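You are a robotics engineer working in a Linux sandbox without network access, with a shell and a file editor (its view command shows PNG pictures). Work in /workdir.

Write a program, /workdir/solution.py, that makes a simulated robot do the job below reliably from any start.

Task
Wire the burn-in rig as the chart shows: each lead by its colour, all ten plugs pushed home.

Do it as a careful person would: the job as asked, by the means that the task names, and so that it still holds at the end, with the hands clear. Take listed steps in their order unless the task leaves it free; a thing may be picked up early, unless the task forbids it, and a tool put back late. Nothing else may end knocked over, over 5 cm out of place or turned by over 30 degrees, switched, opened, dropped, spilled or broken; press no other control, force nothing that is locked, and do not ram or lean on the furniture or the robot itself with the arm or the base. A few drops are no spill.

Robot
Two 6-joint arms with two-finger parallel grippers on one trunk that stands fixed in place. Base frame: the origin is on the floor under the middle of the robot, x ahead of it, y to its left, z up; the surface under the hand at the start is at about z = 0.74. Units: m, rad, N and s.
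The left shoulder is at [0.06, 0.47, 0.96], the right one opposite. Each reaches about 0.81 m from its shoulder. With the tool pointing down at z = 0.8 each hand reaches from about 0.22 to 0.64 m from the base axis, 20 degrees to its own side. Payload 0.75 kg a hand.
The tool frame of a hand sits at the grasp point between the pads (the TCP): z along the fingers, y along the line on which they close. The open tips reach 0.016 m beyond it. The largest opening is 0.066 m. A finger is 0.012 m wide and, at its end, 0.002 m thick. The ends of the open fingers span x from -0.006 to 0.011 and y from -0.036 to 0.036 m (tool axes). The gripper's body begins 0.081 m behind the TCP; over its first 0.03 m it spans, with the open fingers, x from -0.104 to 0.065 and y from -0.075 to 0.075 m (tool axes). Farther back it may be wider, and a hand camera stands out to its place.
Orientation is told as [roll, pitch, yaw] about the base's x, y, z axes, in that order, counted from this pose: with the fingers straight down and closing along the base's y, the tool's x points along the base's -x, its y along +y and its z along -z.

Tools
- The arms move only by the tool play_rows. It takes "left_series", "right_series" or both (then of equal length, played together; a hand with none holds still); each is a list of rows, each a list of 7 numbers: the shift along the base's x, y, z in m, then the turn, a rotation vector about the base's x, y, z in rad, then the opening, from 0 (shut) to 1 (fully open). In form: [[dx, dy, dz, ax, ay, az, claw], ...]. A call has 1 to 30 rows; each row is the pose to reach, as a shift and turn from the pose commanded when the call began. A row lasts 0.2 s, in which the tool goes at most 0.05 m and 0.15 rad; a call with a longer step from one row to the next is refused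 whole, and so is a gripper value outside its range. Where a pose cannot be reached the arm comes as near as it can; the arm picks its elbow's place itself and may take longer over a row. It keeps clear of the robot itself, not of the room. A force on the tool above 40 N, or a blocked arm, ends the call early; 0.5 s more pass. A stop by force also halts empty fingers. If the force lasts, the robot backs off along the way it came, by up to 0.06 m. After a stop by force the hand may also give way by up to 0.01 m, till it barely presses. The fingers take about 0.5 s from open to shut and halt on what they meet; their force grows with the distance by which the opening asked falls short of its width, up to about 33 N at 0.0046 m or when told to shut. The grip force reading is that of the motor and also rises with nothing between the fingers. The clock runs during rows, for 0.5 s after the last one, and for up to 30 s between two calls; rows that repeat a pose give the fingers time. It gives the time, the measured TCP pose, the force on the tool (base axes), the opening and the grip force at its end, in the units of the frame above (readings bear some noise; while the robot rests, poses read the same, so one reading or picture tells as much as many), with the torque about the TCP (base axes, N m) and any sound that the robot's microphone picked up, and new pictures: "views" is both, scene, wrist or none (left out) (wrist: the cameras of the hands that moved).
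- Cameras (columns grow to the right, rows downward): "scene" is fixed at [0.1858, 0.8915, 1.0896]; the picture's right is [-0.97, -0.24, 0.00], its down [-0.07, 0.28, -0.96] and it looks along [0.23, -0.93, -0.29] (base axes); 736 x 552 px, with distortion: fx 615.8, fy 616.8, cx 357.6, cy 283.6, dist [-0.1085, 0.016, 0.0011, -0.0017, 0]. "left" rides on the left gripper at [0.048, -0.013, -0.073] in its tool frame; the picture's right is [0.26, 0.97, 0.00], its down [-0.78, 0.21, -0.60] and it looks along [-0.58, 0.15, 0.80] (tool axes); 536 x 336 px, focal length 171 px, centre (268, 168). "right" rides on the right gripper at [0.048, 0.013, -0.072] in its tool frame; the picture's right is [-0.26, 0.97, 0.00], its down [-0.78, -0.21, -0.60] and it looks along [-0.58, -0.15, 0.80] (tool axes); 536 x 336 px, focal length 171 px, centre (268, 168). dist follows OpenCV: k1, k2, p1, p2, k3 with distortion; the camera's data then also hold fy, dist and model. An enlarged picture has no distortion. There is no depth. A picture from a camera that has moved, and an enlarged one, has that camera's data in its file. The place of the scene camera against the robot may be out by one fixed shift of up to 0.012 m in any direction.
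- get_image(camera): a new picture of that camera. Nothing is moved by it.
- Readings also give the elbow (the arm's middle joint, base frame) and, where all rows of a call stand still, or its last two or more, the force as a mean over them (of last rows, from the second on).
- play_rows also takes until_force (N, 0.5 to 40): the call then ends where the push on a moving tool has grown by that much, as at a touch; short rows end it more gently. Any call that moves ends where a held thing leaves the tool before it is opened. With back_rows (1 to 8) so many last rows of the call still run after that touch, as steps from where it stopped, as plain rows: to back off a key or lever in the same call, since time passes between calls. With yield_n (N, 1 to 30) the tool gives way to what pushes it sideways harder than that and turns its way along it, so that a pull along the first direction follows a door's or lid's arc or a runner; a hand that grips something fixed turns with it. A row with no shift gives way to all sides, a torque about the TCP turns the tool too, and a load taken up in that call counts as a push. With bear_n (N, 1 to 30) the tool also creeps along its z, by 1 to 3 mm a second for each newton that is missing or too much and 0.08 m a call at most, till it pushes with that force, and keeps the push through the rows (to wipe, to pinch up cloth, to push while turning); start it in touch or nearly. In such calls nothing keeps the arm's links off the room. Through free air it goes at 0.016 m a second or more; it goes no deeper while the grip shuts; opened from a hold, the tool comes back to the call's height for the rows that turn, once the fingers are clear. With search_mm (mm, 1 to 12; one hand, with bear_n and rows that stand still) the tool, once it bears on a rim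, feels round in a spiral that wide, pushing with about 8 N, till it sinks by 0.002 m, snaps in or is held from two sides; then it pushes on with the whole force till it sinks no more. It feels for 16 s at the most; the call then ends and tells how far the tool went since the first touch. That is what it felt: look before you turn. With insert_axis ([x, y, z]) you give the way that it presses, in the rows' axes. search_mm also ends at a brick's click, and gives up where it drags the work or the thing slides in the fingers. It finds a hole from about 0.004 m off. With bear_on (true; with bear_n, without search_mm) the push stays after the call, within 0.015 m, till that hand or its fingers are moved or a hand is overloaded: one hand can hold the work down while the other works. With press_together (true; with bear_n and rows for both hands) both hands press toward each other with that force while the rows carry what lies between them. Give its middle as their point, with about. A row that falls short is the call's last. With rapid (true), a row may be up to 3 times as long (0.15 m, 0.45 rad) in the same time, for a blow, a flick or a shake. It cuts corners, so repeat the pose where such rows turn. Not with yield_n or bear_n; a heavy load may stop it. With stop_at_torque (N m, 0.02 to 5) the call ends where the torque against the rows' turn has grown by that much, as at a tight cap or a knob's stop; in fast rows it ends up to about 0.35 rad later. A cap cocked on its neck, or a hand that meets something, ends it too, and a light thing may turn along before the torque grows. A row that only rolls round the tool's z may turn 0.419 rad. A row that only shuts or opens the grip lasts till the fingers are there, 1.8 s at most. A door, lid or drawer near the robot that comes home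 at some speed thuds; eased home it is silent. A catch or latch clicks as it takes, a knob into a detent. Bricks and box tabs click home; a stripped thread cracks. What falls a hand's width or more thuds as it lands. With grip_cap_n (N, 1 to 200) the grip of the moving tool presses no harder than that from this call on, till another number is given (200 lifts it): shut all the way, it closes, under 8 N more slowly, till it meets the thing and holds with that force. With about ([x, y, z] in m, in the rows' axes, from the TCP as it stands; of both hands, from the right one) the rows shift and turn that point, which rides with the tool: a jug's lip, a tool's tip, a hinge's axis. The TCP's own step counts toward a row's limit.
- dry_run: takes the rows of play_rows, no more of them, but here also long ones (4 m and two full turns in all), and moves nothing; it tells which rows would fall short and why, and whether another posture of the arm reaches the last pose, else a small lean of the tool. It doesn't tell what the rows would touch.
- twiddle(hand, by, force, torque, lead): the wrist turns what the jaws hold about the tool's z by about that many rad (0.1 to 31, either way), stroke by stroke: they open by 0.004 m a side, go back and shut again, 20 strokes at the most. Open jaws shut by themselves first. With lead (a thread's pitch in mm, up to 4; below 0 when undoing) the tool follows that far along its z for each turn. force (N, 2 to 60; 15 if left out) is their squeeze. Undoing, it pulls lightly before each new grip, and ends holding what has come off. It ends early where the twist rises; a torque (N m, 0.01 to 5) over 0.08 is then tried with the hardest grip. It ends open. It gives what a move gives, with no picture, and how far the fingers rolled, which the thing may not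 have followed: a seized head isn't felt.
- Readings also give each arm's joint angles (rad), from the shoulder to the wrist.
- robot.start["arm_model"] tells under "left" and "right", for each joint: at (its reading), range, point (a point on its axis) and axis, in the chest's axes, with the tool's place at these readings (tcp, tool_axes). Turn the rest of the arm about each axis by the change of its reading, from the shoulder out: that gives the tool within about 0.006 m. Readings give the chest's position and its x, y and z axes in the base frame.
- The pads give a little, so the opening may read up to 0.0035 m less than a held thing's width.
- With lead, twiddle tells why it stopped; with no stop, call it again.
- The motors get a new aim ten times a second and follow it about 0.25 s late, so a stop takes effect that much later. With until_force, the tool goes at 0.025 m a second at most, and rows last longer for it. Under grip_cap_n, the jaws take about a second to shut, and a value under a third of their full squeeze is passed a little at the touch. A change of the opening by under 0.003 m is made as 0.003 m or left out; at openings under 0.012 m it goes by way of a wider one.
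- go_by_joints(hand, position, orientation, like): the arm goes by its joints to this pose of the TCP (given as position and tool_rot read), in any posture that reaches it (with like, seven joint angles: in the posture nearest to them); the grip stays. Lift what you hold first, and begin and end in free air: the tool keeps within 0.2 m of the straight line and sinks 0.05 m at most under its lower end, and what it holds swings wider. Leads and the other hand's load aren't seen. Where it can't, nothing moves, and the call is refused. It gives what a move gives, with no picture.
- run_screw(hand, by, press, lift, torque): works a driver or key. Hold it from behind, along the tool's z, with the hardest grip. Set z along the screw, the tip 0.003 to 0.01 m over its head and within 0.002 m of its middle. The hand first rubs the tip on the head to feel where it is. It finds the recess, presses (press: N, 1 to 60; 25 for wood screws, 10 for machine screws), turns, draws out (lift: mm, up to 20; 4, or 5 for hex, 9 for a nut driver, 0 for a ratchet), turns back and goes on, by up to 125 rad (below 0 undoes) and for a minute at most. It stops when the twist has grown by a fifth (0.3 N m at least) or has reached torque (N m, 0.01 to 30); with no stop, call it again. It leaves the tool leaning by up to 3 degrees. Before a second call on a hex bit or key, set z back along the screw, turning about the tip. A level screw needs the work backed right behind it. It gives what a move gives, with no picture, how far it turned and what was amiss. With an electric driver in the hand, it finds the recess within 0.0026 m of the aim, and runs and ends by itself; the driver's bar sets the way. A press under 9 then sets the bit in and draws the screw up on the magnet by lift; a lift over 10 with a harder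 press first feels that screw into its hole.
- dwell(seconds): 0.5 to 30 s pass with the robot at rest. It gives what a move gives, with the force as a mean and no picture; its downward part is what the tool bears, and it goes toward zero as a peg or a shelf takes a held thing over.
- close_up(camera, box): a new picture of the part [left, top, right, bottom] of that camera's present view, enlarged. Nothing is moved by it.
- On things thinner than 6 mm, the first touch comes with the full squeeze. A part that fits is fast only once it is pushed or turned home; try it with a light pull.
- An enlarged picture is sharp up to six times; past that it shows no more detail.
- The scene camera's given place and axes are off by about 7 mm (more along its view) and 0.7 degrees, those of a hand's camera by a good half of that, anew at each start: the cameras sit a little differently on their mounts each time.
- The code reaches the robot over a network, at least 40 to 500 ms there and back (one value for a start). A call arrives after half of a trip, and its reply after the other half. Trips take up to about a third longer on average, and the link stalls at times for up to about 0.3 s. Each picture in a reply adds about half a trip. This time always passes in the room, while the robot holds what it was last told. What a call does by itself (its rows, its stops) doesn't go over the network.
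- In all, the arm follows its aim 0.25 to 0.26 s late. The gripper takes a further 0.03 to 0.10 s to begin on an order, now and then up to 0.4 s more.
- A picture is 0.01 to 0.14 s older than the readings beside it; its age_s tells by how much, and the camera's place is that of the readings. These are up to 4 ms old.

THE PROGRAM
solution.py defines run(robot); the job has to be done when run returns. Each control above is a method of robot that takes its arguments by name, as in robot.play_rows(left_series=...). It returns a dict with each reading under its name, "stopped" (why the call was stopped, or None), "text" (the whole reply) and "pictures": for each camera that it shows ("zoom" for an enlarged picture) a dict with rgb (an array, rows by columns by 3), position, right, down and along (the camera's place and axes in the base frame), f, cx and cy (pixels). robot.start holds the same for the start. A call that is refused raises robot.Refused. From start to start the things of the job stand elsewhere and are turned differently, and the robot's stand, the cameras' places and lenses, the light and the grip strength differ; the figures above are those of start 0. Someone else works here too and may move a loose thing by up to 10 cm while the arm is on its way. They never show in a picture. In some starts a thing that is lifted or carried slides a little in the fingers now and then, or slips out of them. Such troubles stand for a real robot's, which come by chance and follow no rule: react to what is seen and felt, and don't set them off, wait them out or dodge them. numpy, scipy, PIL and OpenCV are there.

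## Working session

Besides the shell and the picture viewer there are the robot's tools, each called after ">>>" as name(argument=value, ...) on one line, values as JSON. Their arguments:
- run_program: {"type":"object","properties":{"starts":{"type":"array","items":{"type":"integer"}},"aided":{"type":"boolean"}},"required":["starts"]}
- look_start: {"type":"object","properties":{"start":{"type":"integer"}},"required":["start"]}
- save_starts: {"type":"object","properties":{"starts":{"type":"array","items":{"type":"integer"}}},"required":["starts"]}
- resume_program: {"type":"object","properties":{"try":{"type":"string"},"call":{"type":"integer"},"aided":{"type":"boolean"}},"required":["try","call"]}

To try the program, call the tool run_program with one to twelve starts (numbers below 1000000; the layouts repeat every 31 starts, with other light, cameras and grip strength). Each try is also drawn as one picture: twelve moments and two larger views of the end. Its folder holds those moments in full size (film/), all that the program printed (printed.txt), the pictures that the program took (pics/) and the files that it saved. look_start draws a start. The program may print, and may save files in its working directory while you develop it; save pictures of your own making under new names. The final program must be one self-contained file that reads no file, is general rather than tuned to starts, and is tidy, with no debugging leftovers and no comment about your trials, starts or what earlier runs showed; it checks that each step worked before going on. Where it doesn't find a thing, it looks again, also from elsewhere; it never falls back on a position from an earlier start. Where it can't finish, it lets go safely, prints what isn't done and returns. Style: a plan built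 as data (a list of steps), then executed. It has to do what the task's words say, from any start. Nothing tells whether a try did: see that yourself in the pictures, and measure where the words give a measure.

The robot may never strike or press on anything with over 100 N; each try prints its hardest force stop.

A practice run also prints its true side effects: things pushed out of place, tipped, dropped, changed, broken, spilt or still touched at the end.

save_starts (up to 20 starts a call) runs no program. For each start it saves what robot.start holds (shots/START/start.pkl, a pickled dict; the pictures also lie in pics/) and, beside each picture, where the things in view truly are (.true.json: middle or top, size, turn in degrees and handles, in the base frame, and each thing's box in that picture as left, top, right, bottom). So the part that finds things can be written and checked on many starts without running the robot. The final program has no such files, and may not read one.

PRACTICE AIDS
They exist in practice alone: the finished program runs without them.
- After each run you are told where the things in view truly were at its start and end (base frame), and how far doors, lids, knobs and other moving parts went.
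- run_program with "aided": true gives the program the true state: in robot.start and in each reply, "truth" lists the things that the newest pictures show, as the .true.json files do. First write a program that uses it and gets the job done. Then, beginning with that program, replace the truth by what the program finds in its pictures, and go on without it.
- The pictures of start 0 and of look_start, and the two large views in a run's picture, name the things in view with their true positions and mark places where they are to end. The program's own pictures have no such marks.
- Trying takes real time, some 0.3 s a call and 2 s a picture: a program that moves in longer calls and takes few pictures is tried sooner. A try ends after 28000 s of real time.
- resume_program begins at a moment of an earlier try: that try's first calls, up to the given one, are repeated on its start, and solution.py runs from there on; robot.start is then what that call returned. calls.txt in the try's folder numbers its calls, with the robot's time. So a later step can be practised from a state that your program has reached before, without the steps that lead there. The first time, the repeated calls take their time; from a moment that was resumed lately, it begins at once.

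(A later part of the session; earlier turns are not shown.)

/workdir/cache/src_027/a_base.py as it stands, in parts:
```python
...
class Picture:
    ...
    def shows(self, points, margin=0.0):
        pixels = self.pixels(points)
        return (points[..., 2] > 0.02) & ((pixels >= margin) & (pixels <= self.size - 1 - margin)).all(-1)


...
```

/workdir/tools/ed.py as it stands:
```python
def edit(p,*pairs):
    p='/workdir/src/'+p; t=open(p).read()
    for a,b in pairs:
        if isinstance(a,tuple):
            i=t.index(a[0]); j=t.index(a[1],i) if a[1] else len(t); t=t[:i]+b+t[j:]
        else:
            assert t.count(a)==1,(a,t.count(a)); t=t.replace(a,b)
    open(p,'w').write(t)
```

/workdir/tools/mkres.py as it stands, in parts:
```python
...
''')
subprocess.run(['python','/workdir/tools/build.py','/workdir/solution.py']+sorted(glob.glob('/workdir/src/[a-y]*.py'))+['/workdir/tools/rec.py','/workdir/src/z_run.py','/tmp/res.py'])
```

>>> run_program(starts=[208,239,134,135,136,137,138,139,140,142,144,147])

```text
start 208: the program ran to its end; ended at 1616 s after 975 calls; force stops 0; side effects: none; picture: runs/051_start208/film.png
truly, at the start (base frame, m): red lead middle [0.38, 0.044, 0.743]; red plug middle [0.421, 0.312, 0.746], turned -6.0 degrees; red plug middle [0.328, -0.223, 0.746], turned 166.0 degrees; yellow lead middle [0.478, 0.06, 0.743]; yellow plug middle [0.496, 0.29, 0.746], turned -4.0 degrees; yellow plug middle [0.465, -0.17, 0.746], turned 176.0 degrees; green lead middle [0.395, -0.039, 0.743]; green plug middle [0.467, 0.222, 0.746], turned -14.0 degrees; green plug middle [0.334, -0.302, 0.746], turned 163.0 degrees; blue lead middle [0.427, -0.183, 0.744]; blue plug middle [0.493, 0.076, 0.746],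 turned -15.0 degrees; blue plug middle [0.395, -0.449, 0.746], turned -177.0 degrees; white lead middle [0.414, 0.041, 0.743]; white plug middle [0.352, 0.392, 0.746], turned 10.0 degrees; white plug middle [0.468, -0.312, 0.746], turned -173.0 degrees
truly, at the end (base frame, m): red lead middle [0.368, 0.094, 0.753]; red plug middle [0.493, 0.235, 0.77], turned -89.0 degrees; red plug middle [0.493, -0.05, 0.77], turned -89.0 degrees; yellow lead middle [0.424, 0.026, 0.766]; yellow plug middle [0.493, 0.124, 0.77], turned -88.0 degrees; yellow plug middle [0.493, 0.034, 0.77], turned 89.0 degrees; green lead middle [0.406, -0.109, 0.752]; green plug middle [0.493, -0.092, 0.77], turned -90.0 degrees; green plug middle [0.493, -0.225, 0.77], turned 90.0 degrees; blue lead middle [0.435, -0.133, 0.761]; blue plug middle [0.493, -0.008, 0.769], turned -91.0 degrees; blue plug middle [0.493, -0.335, 0.77], turned -91.0 degrees; white lead middle [0.362, 0.083, 0.749]; white plug middle [0.494, 0.335, 0.77], turned -89.0 degrees; white plug middle [0.494, -0.134, 0.769], turned -90.0 degrees
10 of 10 plugs are home.

start 239: the program ran to its end; ended at 1647 s after 885 calls; force stops 0; side effects: none; picture: runs/051_start239/film.png
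truly, at the start (base frame, m): red lead middle [0.38, 0.044, 0.743]; red plug middle [0.328, -0.223, 0.746], turned 166.0 degrees; yellow lead middle [0.478, 0.06, 0.743]; yellow plug middle [0.496, 0.291, 0.746], turned -4.0 degrees; yellow plug middle [0.465, -0.17, 0.746], turned 176.0 degrees; green lead middle [0.395, -0.038, 0.743]; green plug middle [0.467, 0.222, 0.746], turned -14.0 degrees; green plug middle [0.334, -0.302, 0.746], turned 164.0 degrees; blue lead middle [0.427, -0.183, 0.744]; blue plug middle [0.493, 0.076, 0.746], turned -15.0 degrees; blue plug middle [0.395, -0.449, 0.746], turned -177.0 degrees; white lead middle [0.414, 0.041, 0.743]; white plug middle [0.352, 0.392, 0.746], turned 10.0 degrees; white plug middle [0.468, -0.312, 0.746], turned -173.0 degrees
truly, at the end (base frame, m): red lead middle [0.367, 0.098, 0.754]; red plug middle [0.493, 0.235, 0.77], turned -90.0 degrees; red plug middle [0.493, -0.05, 0.77], turned -89.0 degrees; yellow lead middle [0.398, 0.054, 0.757]; yellow plug middle [0.493, 0.126, 0.77], turned -91.0 degrees; yellow plug middle [0.492, 0.032, 0.77], turned -83.0 degrees; green lead middle [0.396, -0.11, 0.757]; green plug middle [0.493, -0.092, 0.769], turned -90.0 degrees; green plug middle [0.493, -0.225, 0.77], turned 90.0 degrees; blue lead middle [0.419, -0.129, 0.761]; blue plug middle [0.493, -0.006, 0.769], turned -94.0 degrees; blue plug middle [0.493, -0.335, 0.77], turned -90.0 degrees; white lead middle [0.404, 0.085, 0.749]; white plug middle [0.494, 0.335, 0.77], turned -90.0 degrees; white plug middle [0.494, -0.134, 0.77], turned -89.0 degrees
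10 of 10 plugs are home.

start 134: the program ran to its end; ended at 1024 s after 596 calls; force stops 0; side effects: none; picture: runs/051_start134/film.png
truly, at the start (base frame, m): red lead middle [0.289, 0.155, 0.743]; red plug middle [0.279, 0.427, 0.746], turned 2.0 degrees; red plug middle [0.299, -0.116, 0.746], turned -178.0 degrees; yellow lead middle [0.428, 0.088, 0.744]; yellow plug middle [0.421, 0.319, 0.746], turned 4.0 degrees; yellow plug middle [0.445, -0.143, 0.746], turned -175.0 degrees; green lead middle [0.235, 0.046, 0.743]; green plug middle [0.248, 0.317, 0.746], turned -3.0 degrees; green plug middle [0.221, -0.225, 0.746], turned 177.0 degrees; blue lead middle [0.432, -0.124, 0.743]; blue plug middle [0.447, 0.144, 0.746], turned 5.0 degrees; blue plug middle [0.414, -0.393, 0.746], turned 176.0 degrees; white lead middle [0.362, 0.004, 0.742]; white plug middle [0.349, 0.36, 0.746], turned 2.0 degrees; white plug middle [0.375, -0.353, 0.746], turned -178.0 degrees
truly, at the end (base frame, m): red lead middle [0.319, 0.183, 0.752]; red plug middle [0.443, 0.335, 0.77], turned -90.0 degrees; red plug middle [0.443, 0.05, 0.77], turned -90.0 degrees; yellow lead middle [0.325, 0.189, 0.755]; yellow plug middle [0.443, 0.225, 0.77], turned -91.0 degrees; yellow plug middle [0.443, 0.134, 0.77], turned -90.0 degrees; green lead middle [0.304, -0.052, 0.752]; green plug middle [0.443, 0.008, 0.77], turned -91.0 degrees; green plug middle [0.443, -0.125, 0.77], turned -89.0 degrees; blue lead middle [0.343, -0.041, 0.752]; blue plug middle [0.443, 0.092, 0.77], turned -91.0 degrees; blue plug middle [0.443, -0.234, 0.77], turned -91.0 degrees; white lead middle [0.362, 0.14, 0.749]; white plug middle [0.444, 0.435, 0.77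], turned -89.0 degrees; white plug middle [0.444, -0.034, 0.77], turned -90.0 degrees
10 of 10 plugs are home.

start 135: the program ran to its end; ended at 945 s after 597 calls; force stops 0; side effects: none; picture: runs/051_start135/film.png
truly, at the start (base frame, m): red lead middle [0.362, 0.012, 0.743]; red plug middle [0.381, 0.283, 0.746], turned -8.0 degrees; red plug middle [0.357, -0.259, 0.746], turned 179.0 degrees; yellow lead middle [0.473, -0.001, 0.743]; yellow plug middle [0.483, 0.23, 0.746], turned -3.0 degrees; yellow plug middle [0.476, -0.232, 0.746], turned -174.0 degrees; green lead middle [0.297, -0.138, 0.743]; green plug middle [0.281, 0.133, 0.746], turned 3.0 degrees; green plug middle [0.313, -0.409, 0.746], turned -177.0 degrees; blue lead middle [0.452, -0.216, 0.743]; blue plug middle [0.408, 0.051, 0.746], turned 8.0 degrees; blue plug middle [0.488, -0.486, 0.746], turned -172.0 degrees; white lead middle [0.38, 0.017, 0.742]; white plug middle [0.345, 0.37, 0.746], turned 8.0 degrees; white plug middle [0.441, -0.329, 0.746], turned -156.0 degrees
truly, at the end (base frame, m): red lead middle [0.386, 0.063, 0.753]; red plug middle [0.493, 0.235, 0.77], turned -91.0 degrees; red plug middle [0.493, -0.05, 0.77], turned -90.0 degrees; yellow lead middle [0.385, 0.047, 0.756]; yellow plug middle [0.493, 0.125, 0.77], turned -90.0 degrees; yellow plug middle [0.493, 0.033, 0.77], turned -87.0 degrees; green lead middle [0.354, -0.161, 0.752]; green plug middle [0.493, -0.092, 0.77], turned -90.0 degrees; green plug middle [0.493, -0.225, 0.77], turned -89.0 degrees; blue lead middle [0.382, -0.183, 0.751]; blue plug middle [0.493, -0.008, 0.77], turned -89.0 degrees; blue plug middle [0.493, -0.335, 0.77], turned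 -89.0 degrees; white lead middle [0.391, 0.103, 0.751]; white plug middle [0.493, 0.335, 0.77], turned -91.0 degrees; white plug middle [0.493, -0.134, 0.769], turned -91.0 degrees
10 of 10 plugs are home.

start 136: the program ran to its end; ended at 1174 s after 752 calls; force stops 0; side effects: none; picture: runs/051_start136/film.png
truly, at the start (base frame, m): red lead middle [0.406, 0.106, 0.743]; red plug middle [0.373, 0.376, 0.746], turned 6.0 degrees; red plug middle [0.444, -0.163, 0.746], turned -172.0 degrees; yellow lead middle [0.417, 0.001, 0.744]; yellow plug middle [0.429, 0.232, 0.746], turned 5.0 degrees; yellow plug middle [0.395, -0.229, 0.746], turned 176.0 degrees; green lead middle [0.245, -0.076, 0.743]; green plug middle [0.25, 0.196, 0.746], turned -1.0 degrees; green plug middle [0.24, -0.347, 0.746], turned 179.0 degrees; blue lead middle [0.431, -0.183, 0.743]; blue plug middle [0.447, 0.088, 0.746], turned -3.0 degrees; blue plug middle [0.418, -0.454, 0.746], turned 177.0 degrees; white lead middle [0.317, 0.062, 0.742]; white plug middle [0.294, 0.418, 0.746], turned 4.0 degrees; white plug middle [0.34, -0.294, 0.746], turned -176.0 degrees
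truly, at the end (base frame, m): red lead middle [0.381, 0.062, 0.752]; red plug middle [0.443, 0.235, 0.77], turned -89.0 degrees; red plug middle [0.443, -0.049, 0.769], turned -94.0 degrees; yellow lead middle [0.326, 0.066, 0.756]; green lead middle [0.304, -0.147, 0.752]; green plug middle [0.443, -0.092, 0.77], turned -91.0 degrees; green plug middle [0.443, -0.225, 0.77], turned -90.0 degrees; blue lead middle [0.401, -0.112, 0.764]; blue plug middle [0.443, -0.007, 0.77], turned -91.0 degrees; blue plug middle [0.442, -0.333, 0.769], turned -95.0 degrees; white lead middle [0.31, 0.082, 0.749]; white plug middle [0.444, 0.335, 0.77], turned -90.0 degrees; white plug middle [0.443, -0.134, 0.77], turned -89.0 degrees
10 of 10 plugs are home.

start 137: the program ran to its end; ended at 1513 s after 896 calls; force stops 0; side effects: none; picture: runs/051_start137/film.png
truly, at the start (base frame, m): red lead middle [0.301, 0.073, 0.743]; red plug middle [0.315, 0.344, 0.746], turned -3.0 degrees; red plug middle [0.286, -0.198, 0.746], turned 177.0 degrees; yellow lead middle [0.383, -0.026, 0.744]; yellow plug middle [0.402, 0.204, 0.746], turned -3.0 degrees; yellow plug middle [0.336, -0.251, 0.746], turned 158.0 degrees; green lead middle [0.239, -0.066, 0.743]; green plug middle [0.25, 0.205, 0.746], turned -2.0 degrees; blue lead middle [0.412, -0.137, 0.743]; blue plug middle [0.43, 0.131, 0.746], turned 6.0 degrees; blue plug middle [0.38, -0.406, 0.746], turned 176.0 degrees; white lead middle [0.402, -0.048, 0.743]; white plug middle [0.36, 0.306, 0.746], turned 7.0 degrees; white plug middle [0.452, -0.401, 0.746], turned -173.0 degrees
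truly, at the end (base frame, m): red lead middle [0.318, 0.092, 0.752]; red plug middle [0.443, 0.235, 0.77], turned -89.0 degrees; red plug middle [0.443, -0.05, 0.77], turned -90.0 degrees; yellow lead middle [0.361, 0.08, 0.758]; yellow plug middle [0.443, 0.124, 0.77], turned -86.0 degrees; green lead middle [0.304, -0.152, 0.754]; green plug middle [0.443, -0.092, 0.77], turned -90.0 degrees; green plug middle [0.443, -0.225, 0.77], turned -90.0 degrees; blue lead middle [0.406, -0.105, 0.765]; blue plug middle [0.442, -0.333, 0.77], turned -95.0 degrees; white lead middle [0.378, 0.107, 0.753]; white plug middle [0.444, 0.335, 0.77], turned 90.0 degrees; white plug middle [0.444, -0.134, 0.77], turned -91.0 degrees
10 of 10 plugs are home.

start 138: the program ran to its end; ended at 984 s after 642 calls; force stops 0; side effects: none; picture: runs/051_start138/film.png
truly, at the start (base frame, m): red lead middle [0.32, 0.01, 0.743]; red plug middle [0.261, 0.271, 0.746], turned 5.0 degrees; red plug middle [0.36, -0.254, 0.746], turned 173.0 degrees; yellow lead middle [0.487, -0.005, 0.743]; yellow plug middle [0.497, 0.226, 0.746], turned -2.0 degrees; yellow plug middle [0.476, -0.236, 0.746], turned 177.0 degrees; green lead middle [0.312, -0.103, 0.743]; green plug middle [0.296, 0.163, 0.746], turned 17.0 degrees; green plug middle [0.352, -0.366, 0.746], turned -154.0 degrees; blue lead middle [0.454, -0.202, 0.743]; blue plug middle [0.461, 0.069, 0.746], turned -2.0 degrees; blue plug middle [0.447, -0.474, 0.746], turned 178.0 degrees; white lead middle [0.393, -0.095, 0.742]; white plug middle [0.411, 0.261, 0.746], turned -3.0 degrees; white plug middle [0.375, -0.451, 0.746], turned 177.0 degrees
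truly, at the end (base frame, m): red lead middle [0.367, 0.085, 0.753]; red plug middle [0.493, 0.235, 0.77], turned -90.0 degrees; red plug middle [0.493, -0.05, 0.77], turned -89.0 degrees; yellow lead middle [0.378, 0.077, 0.753]; yellow plug middle [0.493, 0.126, 0.77], turned -91.0 degrees; green lead middle [0.353, -0.158, 0.753]; green plug middle [0.492, -0.093, 0.771], turned -88.0 degrees; green plug middle [0.493, -0.225, 0.77], turned -90.0 degrees; blue lead middle [0.388, -0.146, 0.752]; blue plug middle [0.493, -0.007, 0.769], turned -91.0 degrees; blue plug middle [0.493, -0.334, 0.77], turned -91.0 degrees; white lead middle [0.383, 0.054, 0.749]; white plug middle [0.493, 0.335, 0.77], turned -90.0 degrees; white plug middle [0.494, -0.134, 0.77], turned -89.0 degrees
10 of 10 plugs are home.

start 139: the program ran to its end; ended at 948 s after 618 calls; force stops 0; side effects: none; picture: runs/051_start139/film.png
truly, at the start (base frame, m): red lead middle [0.311, 0.057, 0.743]; red plug middle [0.331, 0.328, 0.746], turned -4.0 degrees; red plug middle [0.29, -0.214, 0.746], turned 176.0 degrees; yellow lead middle [0.415, 0.067, 0.744]; yellow plug middle [0.407, 0.297, 0.746], turned -2.0 degrees; yellow plug middle [0.393, -0.16, 0.748], turned 165.0 degrees; green lead middle [0.241, -0.083, 0.743]; green plug middle [0.24, 0.189, 0.746], turned 0.0 degrees; green plug middle [0.241, -0.354, 0.746], turned -180.0 degrees; blue lead middle [0.401, -0.058, 0.743]; blue plug middle [0.442, 0.206, 0.746], turned 5.0 degrees; blue plug middle [0.352, -0.324, 0.746], turned 171.0 degrees; white lead middle [0.397, -0.094, 0.743]; white plug middle [0.347, 0.259, 0.746], turned 7.0 degrees; white plug middle [0.449, -0.447,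 0.746], turned -169.0 degrees
truly, at the end (base frame, m): red lead middle [0.319, 0.087, 0.752]; red plug middle [0.443, 0.235, 0.77], turned -90.0 degrees; red plug middle [0.443, -0.05, 0.77], turned -89.0 degrees; yellow lead middle [0.328, 0.089, 0.757]; yellow plug middle [0.443, 0.125, 0.77], turned -91.0 degrees; yellow plug middle [0.443, 0.034, 0.77], turned -89.0 degrees; green lead middle [0.304, -0.158, 0.752]; green plug middle [0.443, -0.092, 0.77], turned -90.0 degrees; green plug middle [0.443, -0.225, 0.77], turned -90.0 degrees; blue lead middle [0.399, -0.128, 0.749]; blue plug middle [0.443, -0.008, 0.77], turned -89.0 degrees; blue plug middle [0.443, -0.334, 0.77], turned -91.0 degrees; white lead middle [0.339, 0.067, 0.751]; white plug middle [0.444, 0.335, 0.77], turned 90.0 degrees; white plug middle [0.444, -0.134, 0.77], turned -90.0 degrees
10 of 10 plugs are home.

start 140: the program ran to its end; ended at 1020 s after 632 calls; force stops 0; side effects: none; picture: runs/051_start140/film.png
truly, at the start (base frame, m): red lead middle [0.257, 0.023, 0.743]; red plug middle [0.28, 0.294, 0.746], turned -5.0 degrees; red plug middle [0.235, -0.247, 0.746], turned 175.0 degrees; yellow lead middle [0.419, 0.078, 0.743]; yellow plug middle [0.439, 0.306, 0.746], turned -14.0 degrees; yellow plug middle [0.418, -0.153, 0.746], turned 179.0 degrees; green lead middle [0.213, -0.049, 0.743]; green plug middle [0.203, 0.223, 0.746], turned 2.0 degrees; green plug middle [0.223, -0.32, 0.746], turned -178.0 degrees; blue lead middle [0.404, -0.105, 0.743]; blue plug middle [0.445, 0.162, 0.746], turned -3.0 degrees; blue plug middle [0.364, -0.373, 0.746], turned 173.0 degrees; white lead middle [0.344, -0.107, 0.742];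 white plug middle [0.339, 0.249, 0.746], turned 1.0 degrees; white plug middle [0.349, -0.464, 0.746], turned -177.0 degrees
truly, at the end (base frame, m): red lead middle [0.318, 0.091, 0.753]; red plug middle [0.443, 0.235, 0.77], turned -89.0 degrees; red plug middle [0.443, -0.05, 0.77], turned -89.0 degrees; yellow lead middle [0.332, 0.058, 0.754]; yellow plug middle [0.443, 0.125, 0.77], turned -91.0 degrees; green lead middle [0.304, -0.159, 0.753]; green plug middle [0.443, -0.092, 0.77], turned -90.0 degrees; green plug middle [0.443, -0.225, 0.77], turned -90.0 degrees; blue lead middle [0.329, -0.157, 0.752]; blue plug middle [0.443, -0.335, 0.77], turned -91.0 degrees; white lead middle [0.324, 0.063, 0.751]; white plug middle [0.444, 0.335, 0.77], turned -89.0 degrees; white plug middle [0.444, -0.134, 0.77], turned -90.0 degrees
10 of 10 plugs are home.

start 142: the program ran to its end; ended at 935 s after 583 calls; force stops 0; side effects: none; picture: runs/051_start142/film.png
truly, at the start (base frame, m): red lead middle [0.324, 0.119, 0.743]; red plug middle [0.304, 0.389, 0.746], turned 4.0 degrees; red plug middle [0.345, -0.152, 0.746], turned -176.0 degrees; yellow lead middle [0.46, 0.142, 0.743]; yellow plug middle [0.469, 0.374, 0.746], turned -2.0 degrees; yellow plug middle [0.45, -0.089, 0.746], turned 178.0 degrees; green lead middle [0.271, 0.053, 0.743]; green plug middle [0.287, 0.324, 0.746], turned -3.0 degrees; green plug middle [0.255, -0.218, 0.746], turned 177.0 degrees; blue lead middle [0.42, 0.053, 0.743]; blue plug middle [0.428, 0.325, 0.746], turned -5.0 degrees; blue plug middle [0.424, -0.218, 0.746], turned -178.0 degrees; white lead middle [0.389, 0.115, 0.742]; white plug middle [0.412, 0.471, 0.746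], turned -4.0 degrees; white plug middle [0.367, -0.241, 0.746], turned 176.0 degrees
truly, at the end (base frame, m): red lead middle [0.367, 0.231, 0.753]; red plug middle [0.493, 0.385, 0.77], turned -90.0 degrees; yellow lead middle [0.375, 0.229, 0.755]; yellow plug middle [0.493, 0.275, 0.77], turned -90.0 degrees; yellow plug middle [0.493, 0.184, 0.77], turned -89.0 degrees; green lead middle [0.354, 0.0, 0.753]; green plug middle [0.493, 0.058, 0.77], turned -91.0 degrees; green plug middle [0.493, -0.075, 0.77], turned -89.0 degrees; blue lead middle [0.376, -0.018, 0.751]; blue plug middle [0.493, 0.142, 0.77], turned -90.0 degrees; blue plug middle [0.493, -0.185, 0.77], turned -91.0 degrees; white lead middle [0.366, 0.224, 0.749]; white plug middle [0.494, 0.485, 0.77], turned -90.0 degrees; white plug middle [0.493, 0.016, 0.77], turned -90.0 degrees
10 of 10 plugs are home.

start 144: the program ran to its end; ended at 989 s after 605 calls; force stops 0; side effects: none; picture: runs/051_start144/film.png
truly, at the start (base frame, m): red lead middle [0.251, -0.062, 0.743]; red plug middle [0.301, 0.205, 0.746], turned -10.0 degrees; yellow lead middle [0.421, -0.069, 0.743]; yellow plug middle [0.425, 0.163, 0.746], turned -1.0 degrees; yellow plug middle [0.417, -0.3, 0.746], turned 179.0 degrees; green lead middle [0.381, -0.262, 0.745]; green plug middle [0.381, 0.008, 0.752], turned 7.0 degrees; green plug middle [0.355, -0.532, 0.746], turned 173.0 degrees; blue lead middle [0.384, -0.162, 0.743]; blue plug middle [0.357, 0.108, 0.746], turned 7.0 degrees; blue plug middle [0.401, -0.433, 0.746], turned -175.0 degrees; white lead middle [0.354, -0.103, 0.742]; white plug middle [0.391, 0.237, 0.746], turned 16.0 degrees; white plug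 middle [0.314, -0.449, 0.746], turned 174.0 degrees
truly, at the end (base frame, m): red lead middle [0.318, 0.036, 0.754]; red plug middle [0.443, 0.185, 0.77], turned -90.0 degrees; red plug middle [0.443, -0.101, 0.77], turned -88.0 degrees; yellow lead middle [0.409, -0.028, 0.758]; yellow plug middle [0.443, 0.076, 0.77], turned 89.0 degrees; yellow plug middle [0.443, -0.017, 0.77], turned -88.0 degrees; green lead middle [0.314, -0.18, 0.752]; green plug middle [0.443, -0.141, 0.77], turned -92.0 degrees; green plug middle [0.443, -0.275, 0.77], turned -90.0 degrees; blue lead middle [0.332, -0.21, 0.751]; blue plug middle [0.443, -0.058, 0.77], turned -92.0 degrees; blue plug middle [0.443, -0.385, 0.77], turned -88.0 degrees; white lead middle [0.308, 0.031, 0.75]; white plug middle [0.444, 0.285, 0.77], turned -90.0 degrees; white plug middle [0.444, -0.184, 0.77], turned -90.0 degrees
10 of 10 plugs are home.

start 147: the program ran to its end; ended at 1234 s after 733 calls; force stops 0; side effects: none; picture: runs/051_start147/film.png
truly, at the start (base frame, m): red lead middle [0.294, 0.079, 0.743]; red plug middle [0.334, 0.346, 0.746], turned -10.0 degrees; red plug middle [0.254, -0.189, 0.746], turned 171.0 degrees; yellow lead middle [0.463, 0.137, 0.743]; yellow plug middle [0.475, 0.368, 0.746], turned -2.0 degrees; yellow plug middle [0.456, -0.094, 0.746], turned 178.0 degrees; green lead middle [0.3, -0.036, 0.743]; green plug middle [0.34, 0.23, 0.746], turned 1.0 degrees; green plug middle [0.255, -0.304, 0.746], turned 173.0 degrees; blue lead middle [0.435, -0.09, 0.743]; blue plug middle [0.474, 0.179, 0.748], turned -8.0 degrees; blue plug middle [0.398, -0.359, 0.746], turned 172.0 degrees; white lead middle [0.491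, 0.147, 0.742]; white plug middle [0.502, 0.503, 0.746], turned -4.0 degrees; white plug middle [0.46, -0.204, 0.746], turned 165.0 degrees
truly, at the end (base frame, m): red lead middle [0.367, 0.19, 0.754]; red plug middle [0.493, 0.335, 0.77], turned -90.0 degrees; red plug middle [0.493, 0.05, 0.77], turned -90.0 degrees; yellow lead middle [0.389, 0.157, 0.754]; yellow plug middle [0.493, 0.225, 0.77], turned -91.0 degrees; yellow plug middle [0.493, 0.134, 0.77], turned -89.0 degrees; green lead middle [0.356, -0.043, 0.752]; green plug middle [0.493, 0.008, 0.77], turned -91.0 degrees; green plug middle [0.493, -0.125, 0.77], turned -89.0 degrees; blue lead middle [0.376, -0.067, 0.751]; blue plug middle [0.493, 0.092, 0.769], turned -90.0 degrees; blue plug middle [0.493, -0.235, 0.77], turned -90.0 degrees; white lead middle [0.366, 0.215, 0.749]; white plug middle [0.494, 0.435, 0.77], turned -91.0 degrees; white plug middle [0.494, -0.034, 0.77], turned -90.0 degrees
10 of 10 plugs are home.
```

```bash
cd /workdir && python tools/stat.py 051 2>&1 | tail -30; grep -E "SNAGGED|HEARD [^s]|REACH|FAILED" runs/051_start*/trace.txt | cut -c1-170; for s in 136 137 138 140 142; do echo $s; grep "at socket" runs/051_start$s/trace.txt | tail -10 | sed -E 's/.*at socket //; s/\[ *(\S+) +(\S+) +(\S+).*/x \1;/' | tr '\n' ' '; echo; done
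```

```text
134 1019s  b>S2:r(5.5)d+ y>S1:r(19.5)d+ y>DB:d+ b>DD:d+ w>SDC:d+ w>PDC:d+ r>S3:d+ r>DA:d+ g>S4:r(19.5)d+ g>DC:r(19.5)d+
135 941s  y>DB:r(6.2)d+ w>SDC:d+ b>DD:d+ b>S2:d+ y>S1:rd+ r>DA:d+ r>S3:rd+ w>PDC:d+ g>DC:d+ g>S4:d+
136 1170s  b>S2:r(5.0)d+ r>S3:r(0.0)xr(0.0)xr(5.3)Sr(6.3)d+ y>DB:r(5.0)d+ b>DD:d+ y>S1:rd+ r>DA:d+ w>SDC:d+ w>PDC:d+ g>S4:rd+ g>DC:rd+
137 1509s  w>SDC:rd+ b>S2:r(5.0)d+ y>DB:d+ b>DD:d+ w>PDC:d+ y>S1:d!r(3.4)r(11.8)x?T(2.5)r(0.0)xrrr(5.9)rd+ r>DA:d+ r>S3:d+ g>S4:r(20.2)d+ g>DC:r(19.9)d+
138 980s  y>DB:r(2.7)d+ b>S2:rd+ y>S1:rrd+ b>DD:d+ w>SDC:d+ w>PDC:d+ r>S3:d+ g>DC:d+ g>S4:r(6.2)d+ r>DA:d+
139 944s  b>S2:r(6.3)d+ y>DB:d+ y>S1:rd+ w>SDC:d+ b>DD:d+ w>PDC:d+ r>DA:d+ r>S3:d+ g>DC:rd+ g>S4:rd+
140 1016s  b>S2:r(5.3)d+ y>DB:r(5.2)d+ y>S1:d+ b>DD:d+ w>SDC:d+ w>PDC:d+ r>DA:d+ r>S3:r(5.4)d+ g>DC:r(19.5)d+ g>S4:r(2.3)d+
142 930s  y>S1:rd+ b>S2:d+ y>DB:d+ b>DD:d+ w>SDC:rd+ w>PDC:d+ r>S3:d+ r>DA:d+ g>S4:d+ g>DC:rd+
144 985s  b>DD:d+ g>S4:rd+ y>S1:d+ b>S2:d+ y>DB:r(5.6)d+ g>DC:d+ w>SDC:d+ w>PDC:d+ r>S3:r(5.6)d+ r>DA:r(5.9)d+
147 1229s  w>PDC:rd+ b>S2:r(5.5)d+ y>DB:r(20.3)d+ w>SDC:rd+ y>S1:rd+ b>DD:d+ g>S4:rd+ g>DC:d+ r>S3:rrd+ r>DA:r(6.0)d+
208 1612s  b>S2:r(2.7)d+ y>DB:r^xr^xr^xGT(0.0)r^xr^xr^xGT(0.0)r^xr^xr^xGT(3.1)rd+ g>S4:rrd+ y>S1:r(19.4)rd+ w>SDC:d+ r>DA:d+ b>DD:d+ w>PDC:d+ g>DC:rd+ r>S3:d+
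239 1642s  b>S2:r(0.0)xr(0.0)xr(0.0)xGT(0.0)r(0.0)xr(0.0)xr(2.5)d+ y>DB:r(2.2)d+ g>S4:r(19.5)rrd+ y>S1:rd+ w>SDC:d+ r>DA:d+ b>DD:rd+ w>PDC:d+ g>DC:rd+ r>S3:d+
runs/051_start137/trace.txt: 525 #330 INSERT FAILED 18.80
136
POWER DC 0.90 x 0.9; DOCK A 0.95 x 0.8; DOCK B 0.97 x 1.1; SOURCE 1 0.97 x 0.7; SOURCE 2 0.99 x 0.4; SOURCE 3 0.99 x 0.1; SOURCE 4 0.99 x 0.4; SOURCE DC 0.92 x -0.1; DOCK C 0.94 x 0.6; DOCK D 0.97 x -0.5; 
137
POWER DC 0.91 x 0.7; DOCK A 0.95 x 0.6; DOCK B 0.99 x 0.3; SOURCE 1 0.99 x 0.7; SOURCE 2 0.98 x -0.2; SOURCE 3 0.99 x 0.5; SOURCE 4 0.95 x 0.8; SOURCE DC 0.93 x 0.8; DOCK C 0.93 x 0.7; DOCK D 0.97 x -0.7; 
138
POWER DC 0.93 x -0.2; DOCK A 0.96 x 0.1; DOCK B 0.94 x 0.6; SOURCE 1 0.99 x 0.2; SOURCE 2 0.99 x -0.9; SOURCE 3 1.00 x 0.5; SOURCE 4 0.99 x -0.6; SOURCE DC 0.91 x 0.3; DOCK C 0.90 x 1.; DOCK D 0.93 x 0.8; 
140
POWER DC 0.92 x 0.1; DOCK A 0.94 x 0.3; DOCK B 0.96 x 0.3; SOURCE 1 0.96 x 0.2; SOURCE 2 0.99 x -0.2; SOURCE 3 0.99 x -0.3; SOURCE 4 0.97 x 0.8; SOURCE DC 0.91 x 0.7; DOCK C 0.94 x 0.8; DOCK D 0.96 x 0.7; 
142
POWER DC 0.89 x 1.; DOCK A 0.97 x 1.; DOCK B 0.98 x 1.; SOURCE 1 0.98 x 1.; SOURCE 2 0.98 x 0.9; SOURCE 3 0.98 x 0.7; SOURCE 4 0.98 x 0.7; SOURCE DC 0.95 x 0.1; DOCK C 0.89 x 0.7; DOCK D 0.93 x 0.1; 
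```

```bash
cd /workdir && python tools/final.py solution.py && python -c "import solution" && cp solution.py cache/final_a.py && grep -nEi "dev\b|trace|probe|hack|open\(|pickle|truth|start [0-9]|layout [0-9]|trial|earlier|print\(|import " solution.py; grep -n "#" solution.py | cut -c1-150; sed -n '/^# -* the plan/,$p' solution.py; head -22 solution.py
```

```text
unused def run 1927
undefined set()
1938 lines
1:import collections
2:import functools
3:import itertools
4:import math
6:import cv2
7:import numpy as np
8:from scipy.spatial.transform import Rotation
178:    trials = np.stack(np.meshgrid(*grids), -1).reshape(-1, 4) @ modes[:, :4].T
179:    score = agreement(pixels + (trials @ slopes).reshape(len(trials), -1, 2), grain) - 0.004 * (trials ** 2).sum(1)
180:    return [nudged(camera, root @ trials[index], pivot) for index in np.argsort(-score)[:keep]]
1918:            print(f'Refused while trying to {step.text}: {refusal}')
1936:        print('Not done:', text)
1937:    print(f'{len(job.seated)} of {len(SOCKETS)} plugs are home.')
15:# ---------------------------------------------------------------- poses
80:# ---------------------------------------------------------------- pictures
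183:# ---------------------------------------------------------------- the rig and its print
185:# Outlines of the printed type, 100 units high; a second loop is a hole.
217:# The rig's frame lies on the table under socket 3: x into the boxes, y along them to the left, z up.
390:# ---------------------------------------------------------------- arms
394:# What is unknown of an arm: six joint offsets, a shift of its readings, and the seat of its camera.
396:# The joints' stiffness in N m to the radian, and how far the first may lag before the arm counts as blocked.
659:# ---------------------------------------------------------------- the fingers in the picture
661:# A finger's outline as its camera sees it: forward edge, tip, rear edge.  Tool axes, y outward from the pad, mm.
721:# ---------------------------------------------------------------- plugs
723:# How much of each colour there is in a pixel, once the table has been made grey.
871:# ---------------------------------------------------------------- finding plugs and cords
873:# The part of the table that is searched, in the rig's frame: x and y of its far left corner, rows and columns.
1023:# ---------------------------------------------------------------- the chart
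1025:# Where the labels' print lies: across in lengths of a line from its left end, and down in rows from the line.
1104:# ---------------------------------------------------------------- choosing grips and places
1109:# How far the finger tips reach past a plug's axis: for a firm hold, and to stay above cords that lie beside it.
1112:# How much wider than a plug the fingers open, and what each choice costs.
1411:# ---------------------------------------------------------------- the job
1416:# A plug that jams in its socket comes free when it is rocked, so all but the first pushes rock it a little.
1441:    # ------------------------------------------------------------ moving about
1484:    # ------------------------------------------------------------ knowing where the hands are
1535:    # ------------------------------------------------------------ looking for plugs
1657:    # ------------------------------------------------------------ the chart
1688:    # ------------------------------------------------------------ handling plugs
1882:# ---------------------------------------------------------------- the plan
# ---------------------------------------------------------------- the plan

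Step = collections.namedtuple('Step', 'text action arguments vital')


def preparing_steps(job):
    steps = [Step(f'move the {arm.side} arm aside', job.park, (arm,), True) for arm in job.arms]
    for arm in job.arms:
        steps += [Step(f'find the {arm.side} camera on its hand', job.find_camera, (arm,), True),
                  Step(f'find the rig with the {arm.side} hand', job.find_rig, (arm,), True),
                  Step(f'look over the {arm.side} half of the table', job.survey, (arm,), True)]
    return steps + [Step('read the chart', job.read_chart, (job.arms[1],), True),
                    Step('find all plugs', job.complete_survey, (), False)]


def wiring_steps(job):
    """Put in the plugs that are not home, then look at every socket."""
    steps = [Step(f'plug the {colour} lead into {socket}', job.plug_in, (colour, socket, plug and plug.middle), False)
             for colour, socket, plug in job.open_work()]
    colours = {socket: colour for colour, sockets in job.chart.items() for socket in sockets}
    steps += [Step(f'see the {colours[socket]} plug home in {socket}', job.check, (colours[socket], socket), False)
              for socket in SOCKETS]
    return steps


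def leaving_steps(job):
    return [Step(f'clear the {arm.side} hand', job.withdraw, (arm,), False) for arm in job.arms]


def execute(robot, steps):
    """Carry out the steps, up to the first vital one that fails; the texts of those that failed."""
    failures = []
    for step in steps:
        try:
            done = step.action(*step.arguments)
        except robot.Refused as refusal:
            print(f'Refused while trying to {step.text}: {refusal}')
            return failures + [step.text]
        if not done:
            failures.append(step.text)
            if step.vital:
                break
    return failures


def run(robot):
    job = Job(robot)
    failures = execute(robot, preparing_steps(job))
    for _ in range(3 if job.chart else 0):
        failures = execute(robot, wiring_steps(job))
        if not failures:
            break
    failures += execute(robot, leaving_steps(job))
    for text in failures:
        print('Not done:', text)
    print(f'{len(job.seated)} of {len(SOCKETS)} plugs are home.')
import collections
import functools
import itertools
import math

import cv2
import numpy as np
from scipy.spatial.transform import Rotation

MM = 0.001
TABLE = 0.74
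X, Y, Z = np.eye(3)


# ---------------------------------------------------------------- poses

def unit(v):
    return v / np.maximum(np.linalg.norm(v, axis=-1, keepdims=True), 1e-12)


def turn(vector):
    return cv2.Rodrigues(np.asarray(vector, float))[0]
```

```bash
cd /workdir/tools && cat > e.py <<'EOF'
from ed import edit
edit('a_base.py',
 ("import collections\n", '''"""Wire the burn-in rig as its chart shows.

Each hand's camera finds the rig by the print on its boxes, which also tells how the arm misreads itself.  The robot
then reads the chart, finds the plugs, and takes one after another to its socket; a plug that lies badly is first laid
somewhere better.  A plug counts as home once it has been heard to snap in and has afterwards been seen in its socket.
"""
import collections
'''))
edit('z_run.py',
 ("Step = collections.namedtuple('Step', 'text action arguments vital')\n",
  "Step = collections.namedtuple('Step', 'text action arguments vital')\nROUNDS = 3\n"),
 ("range(3 if job.chart else 0)", "range(ROUNDS if job.chart else 0)"))
EOF
python e.py && cd .. && python tools/final.py solution.py && python -c "import solution" && cp solution.py cache/final_a.py && md5sum solution.py
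```

```text
unused def run 1934
undefined set()
1945 lines
9e43234c1ea4f4ddb888beb563d4dcaf  solution.py
```

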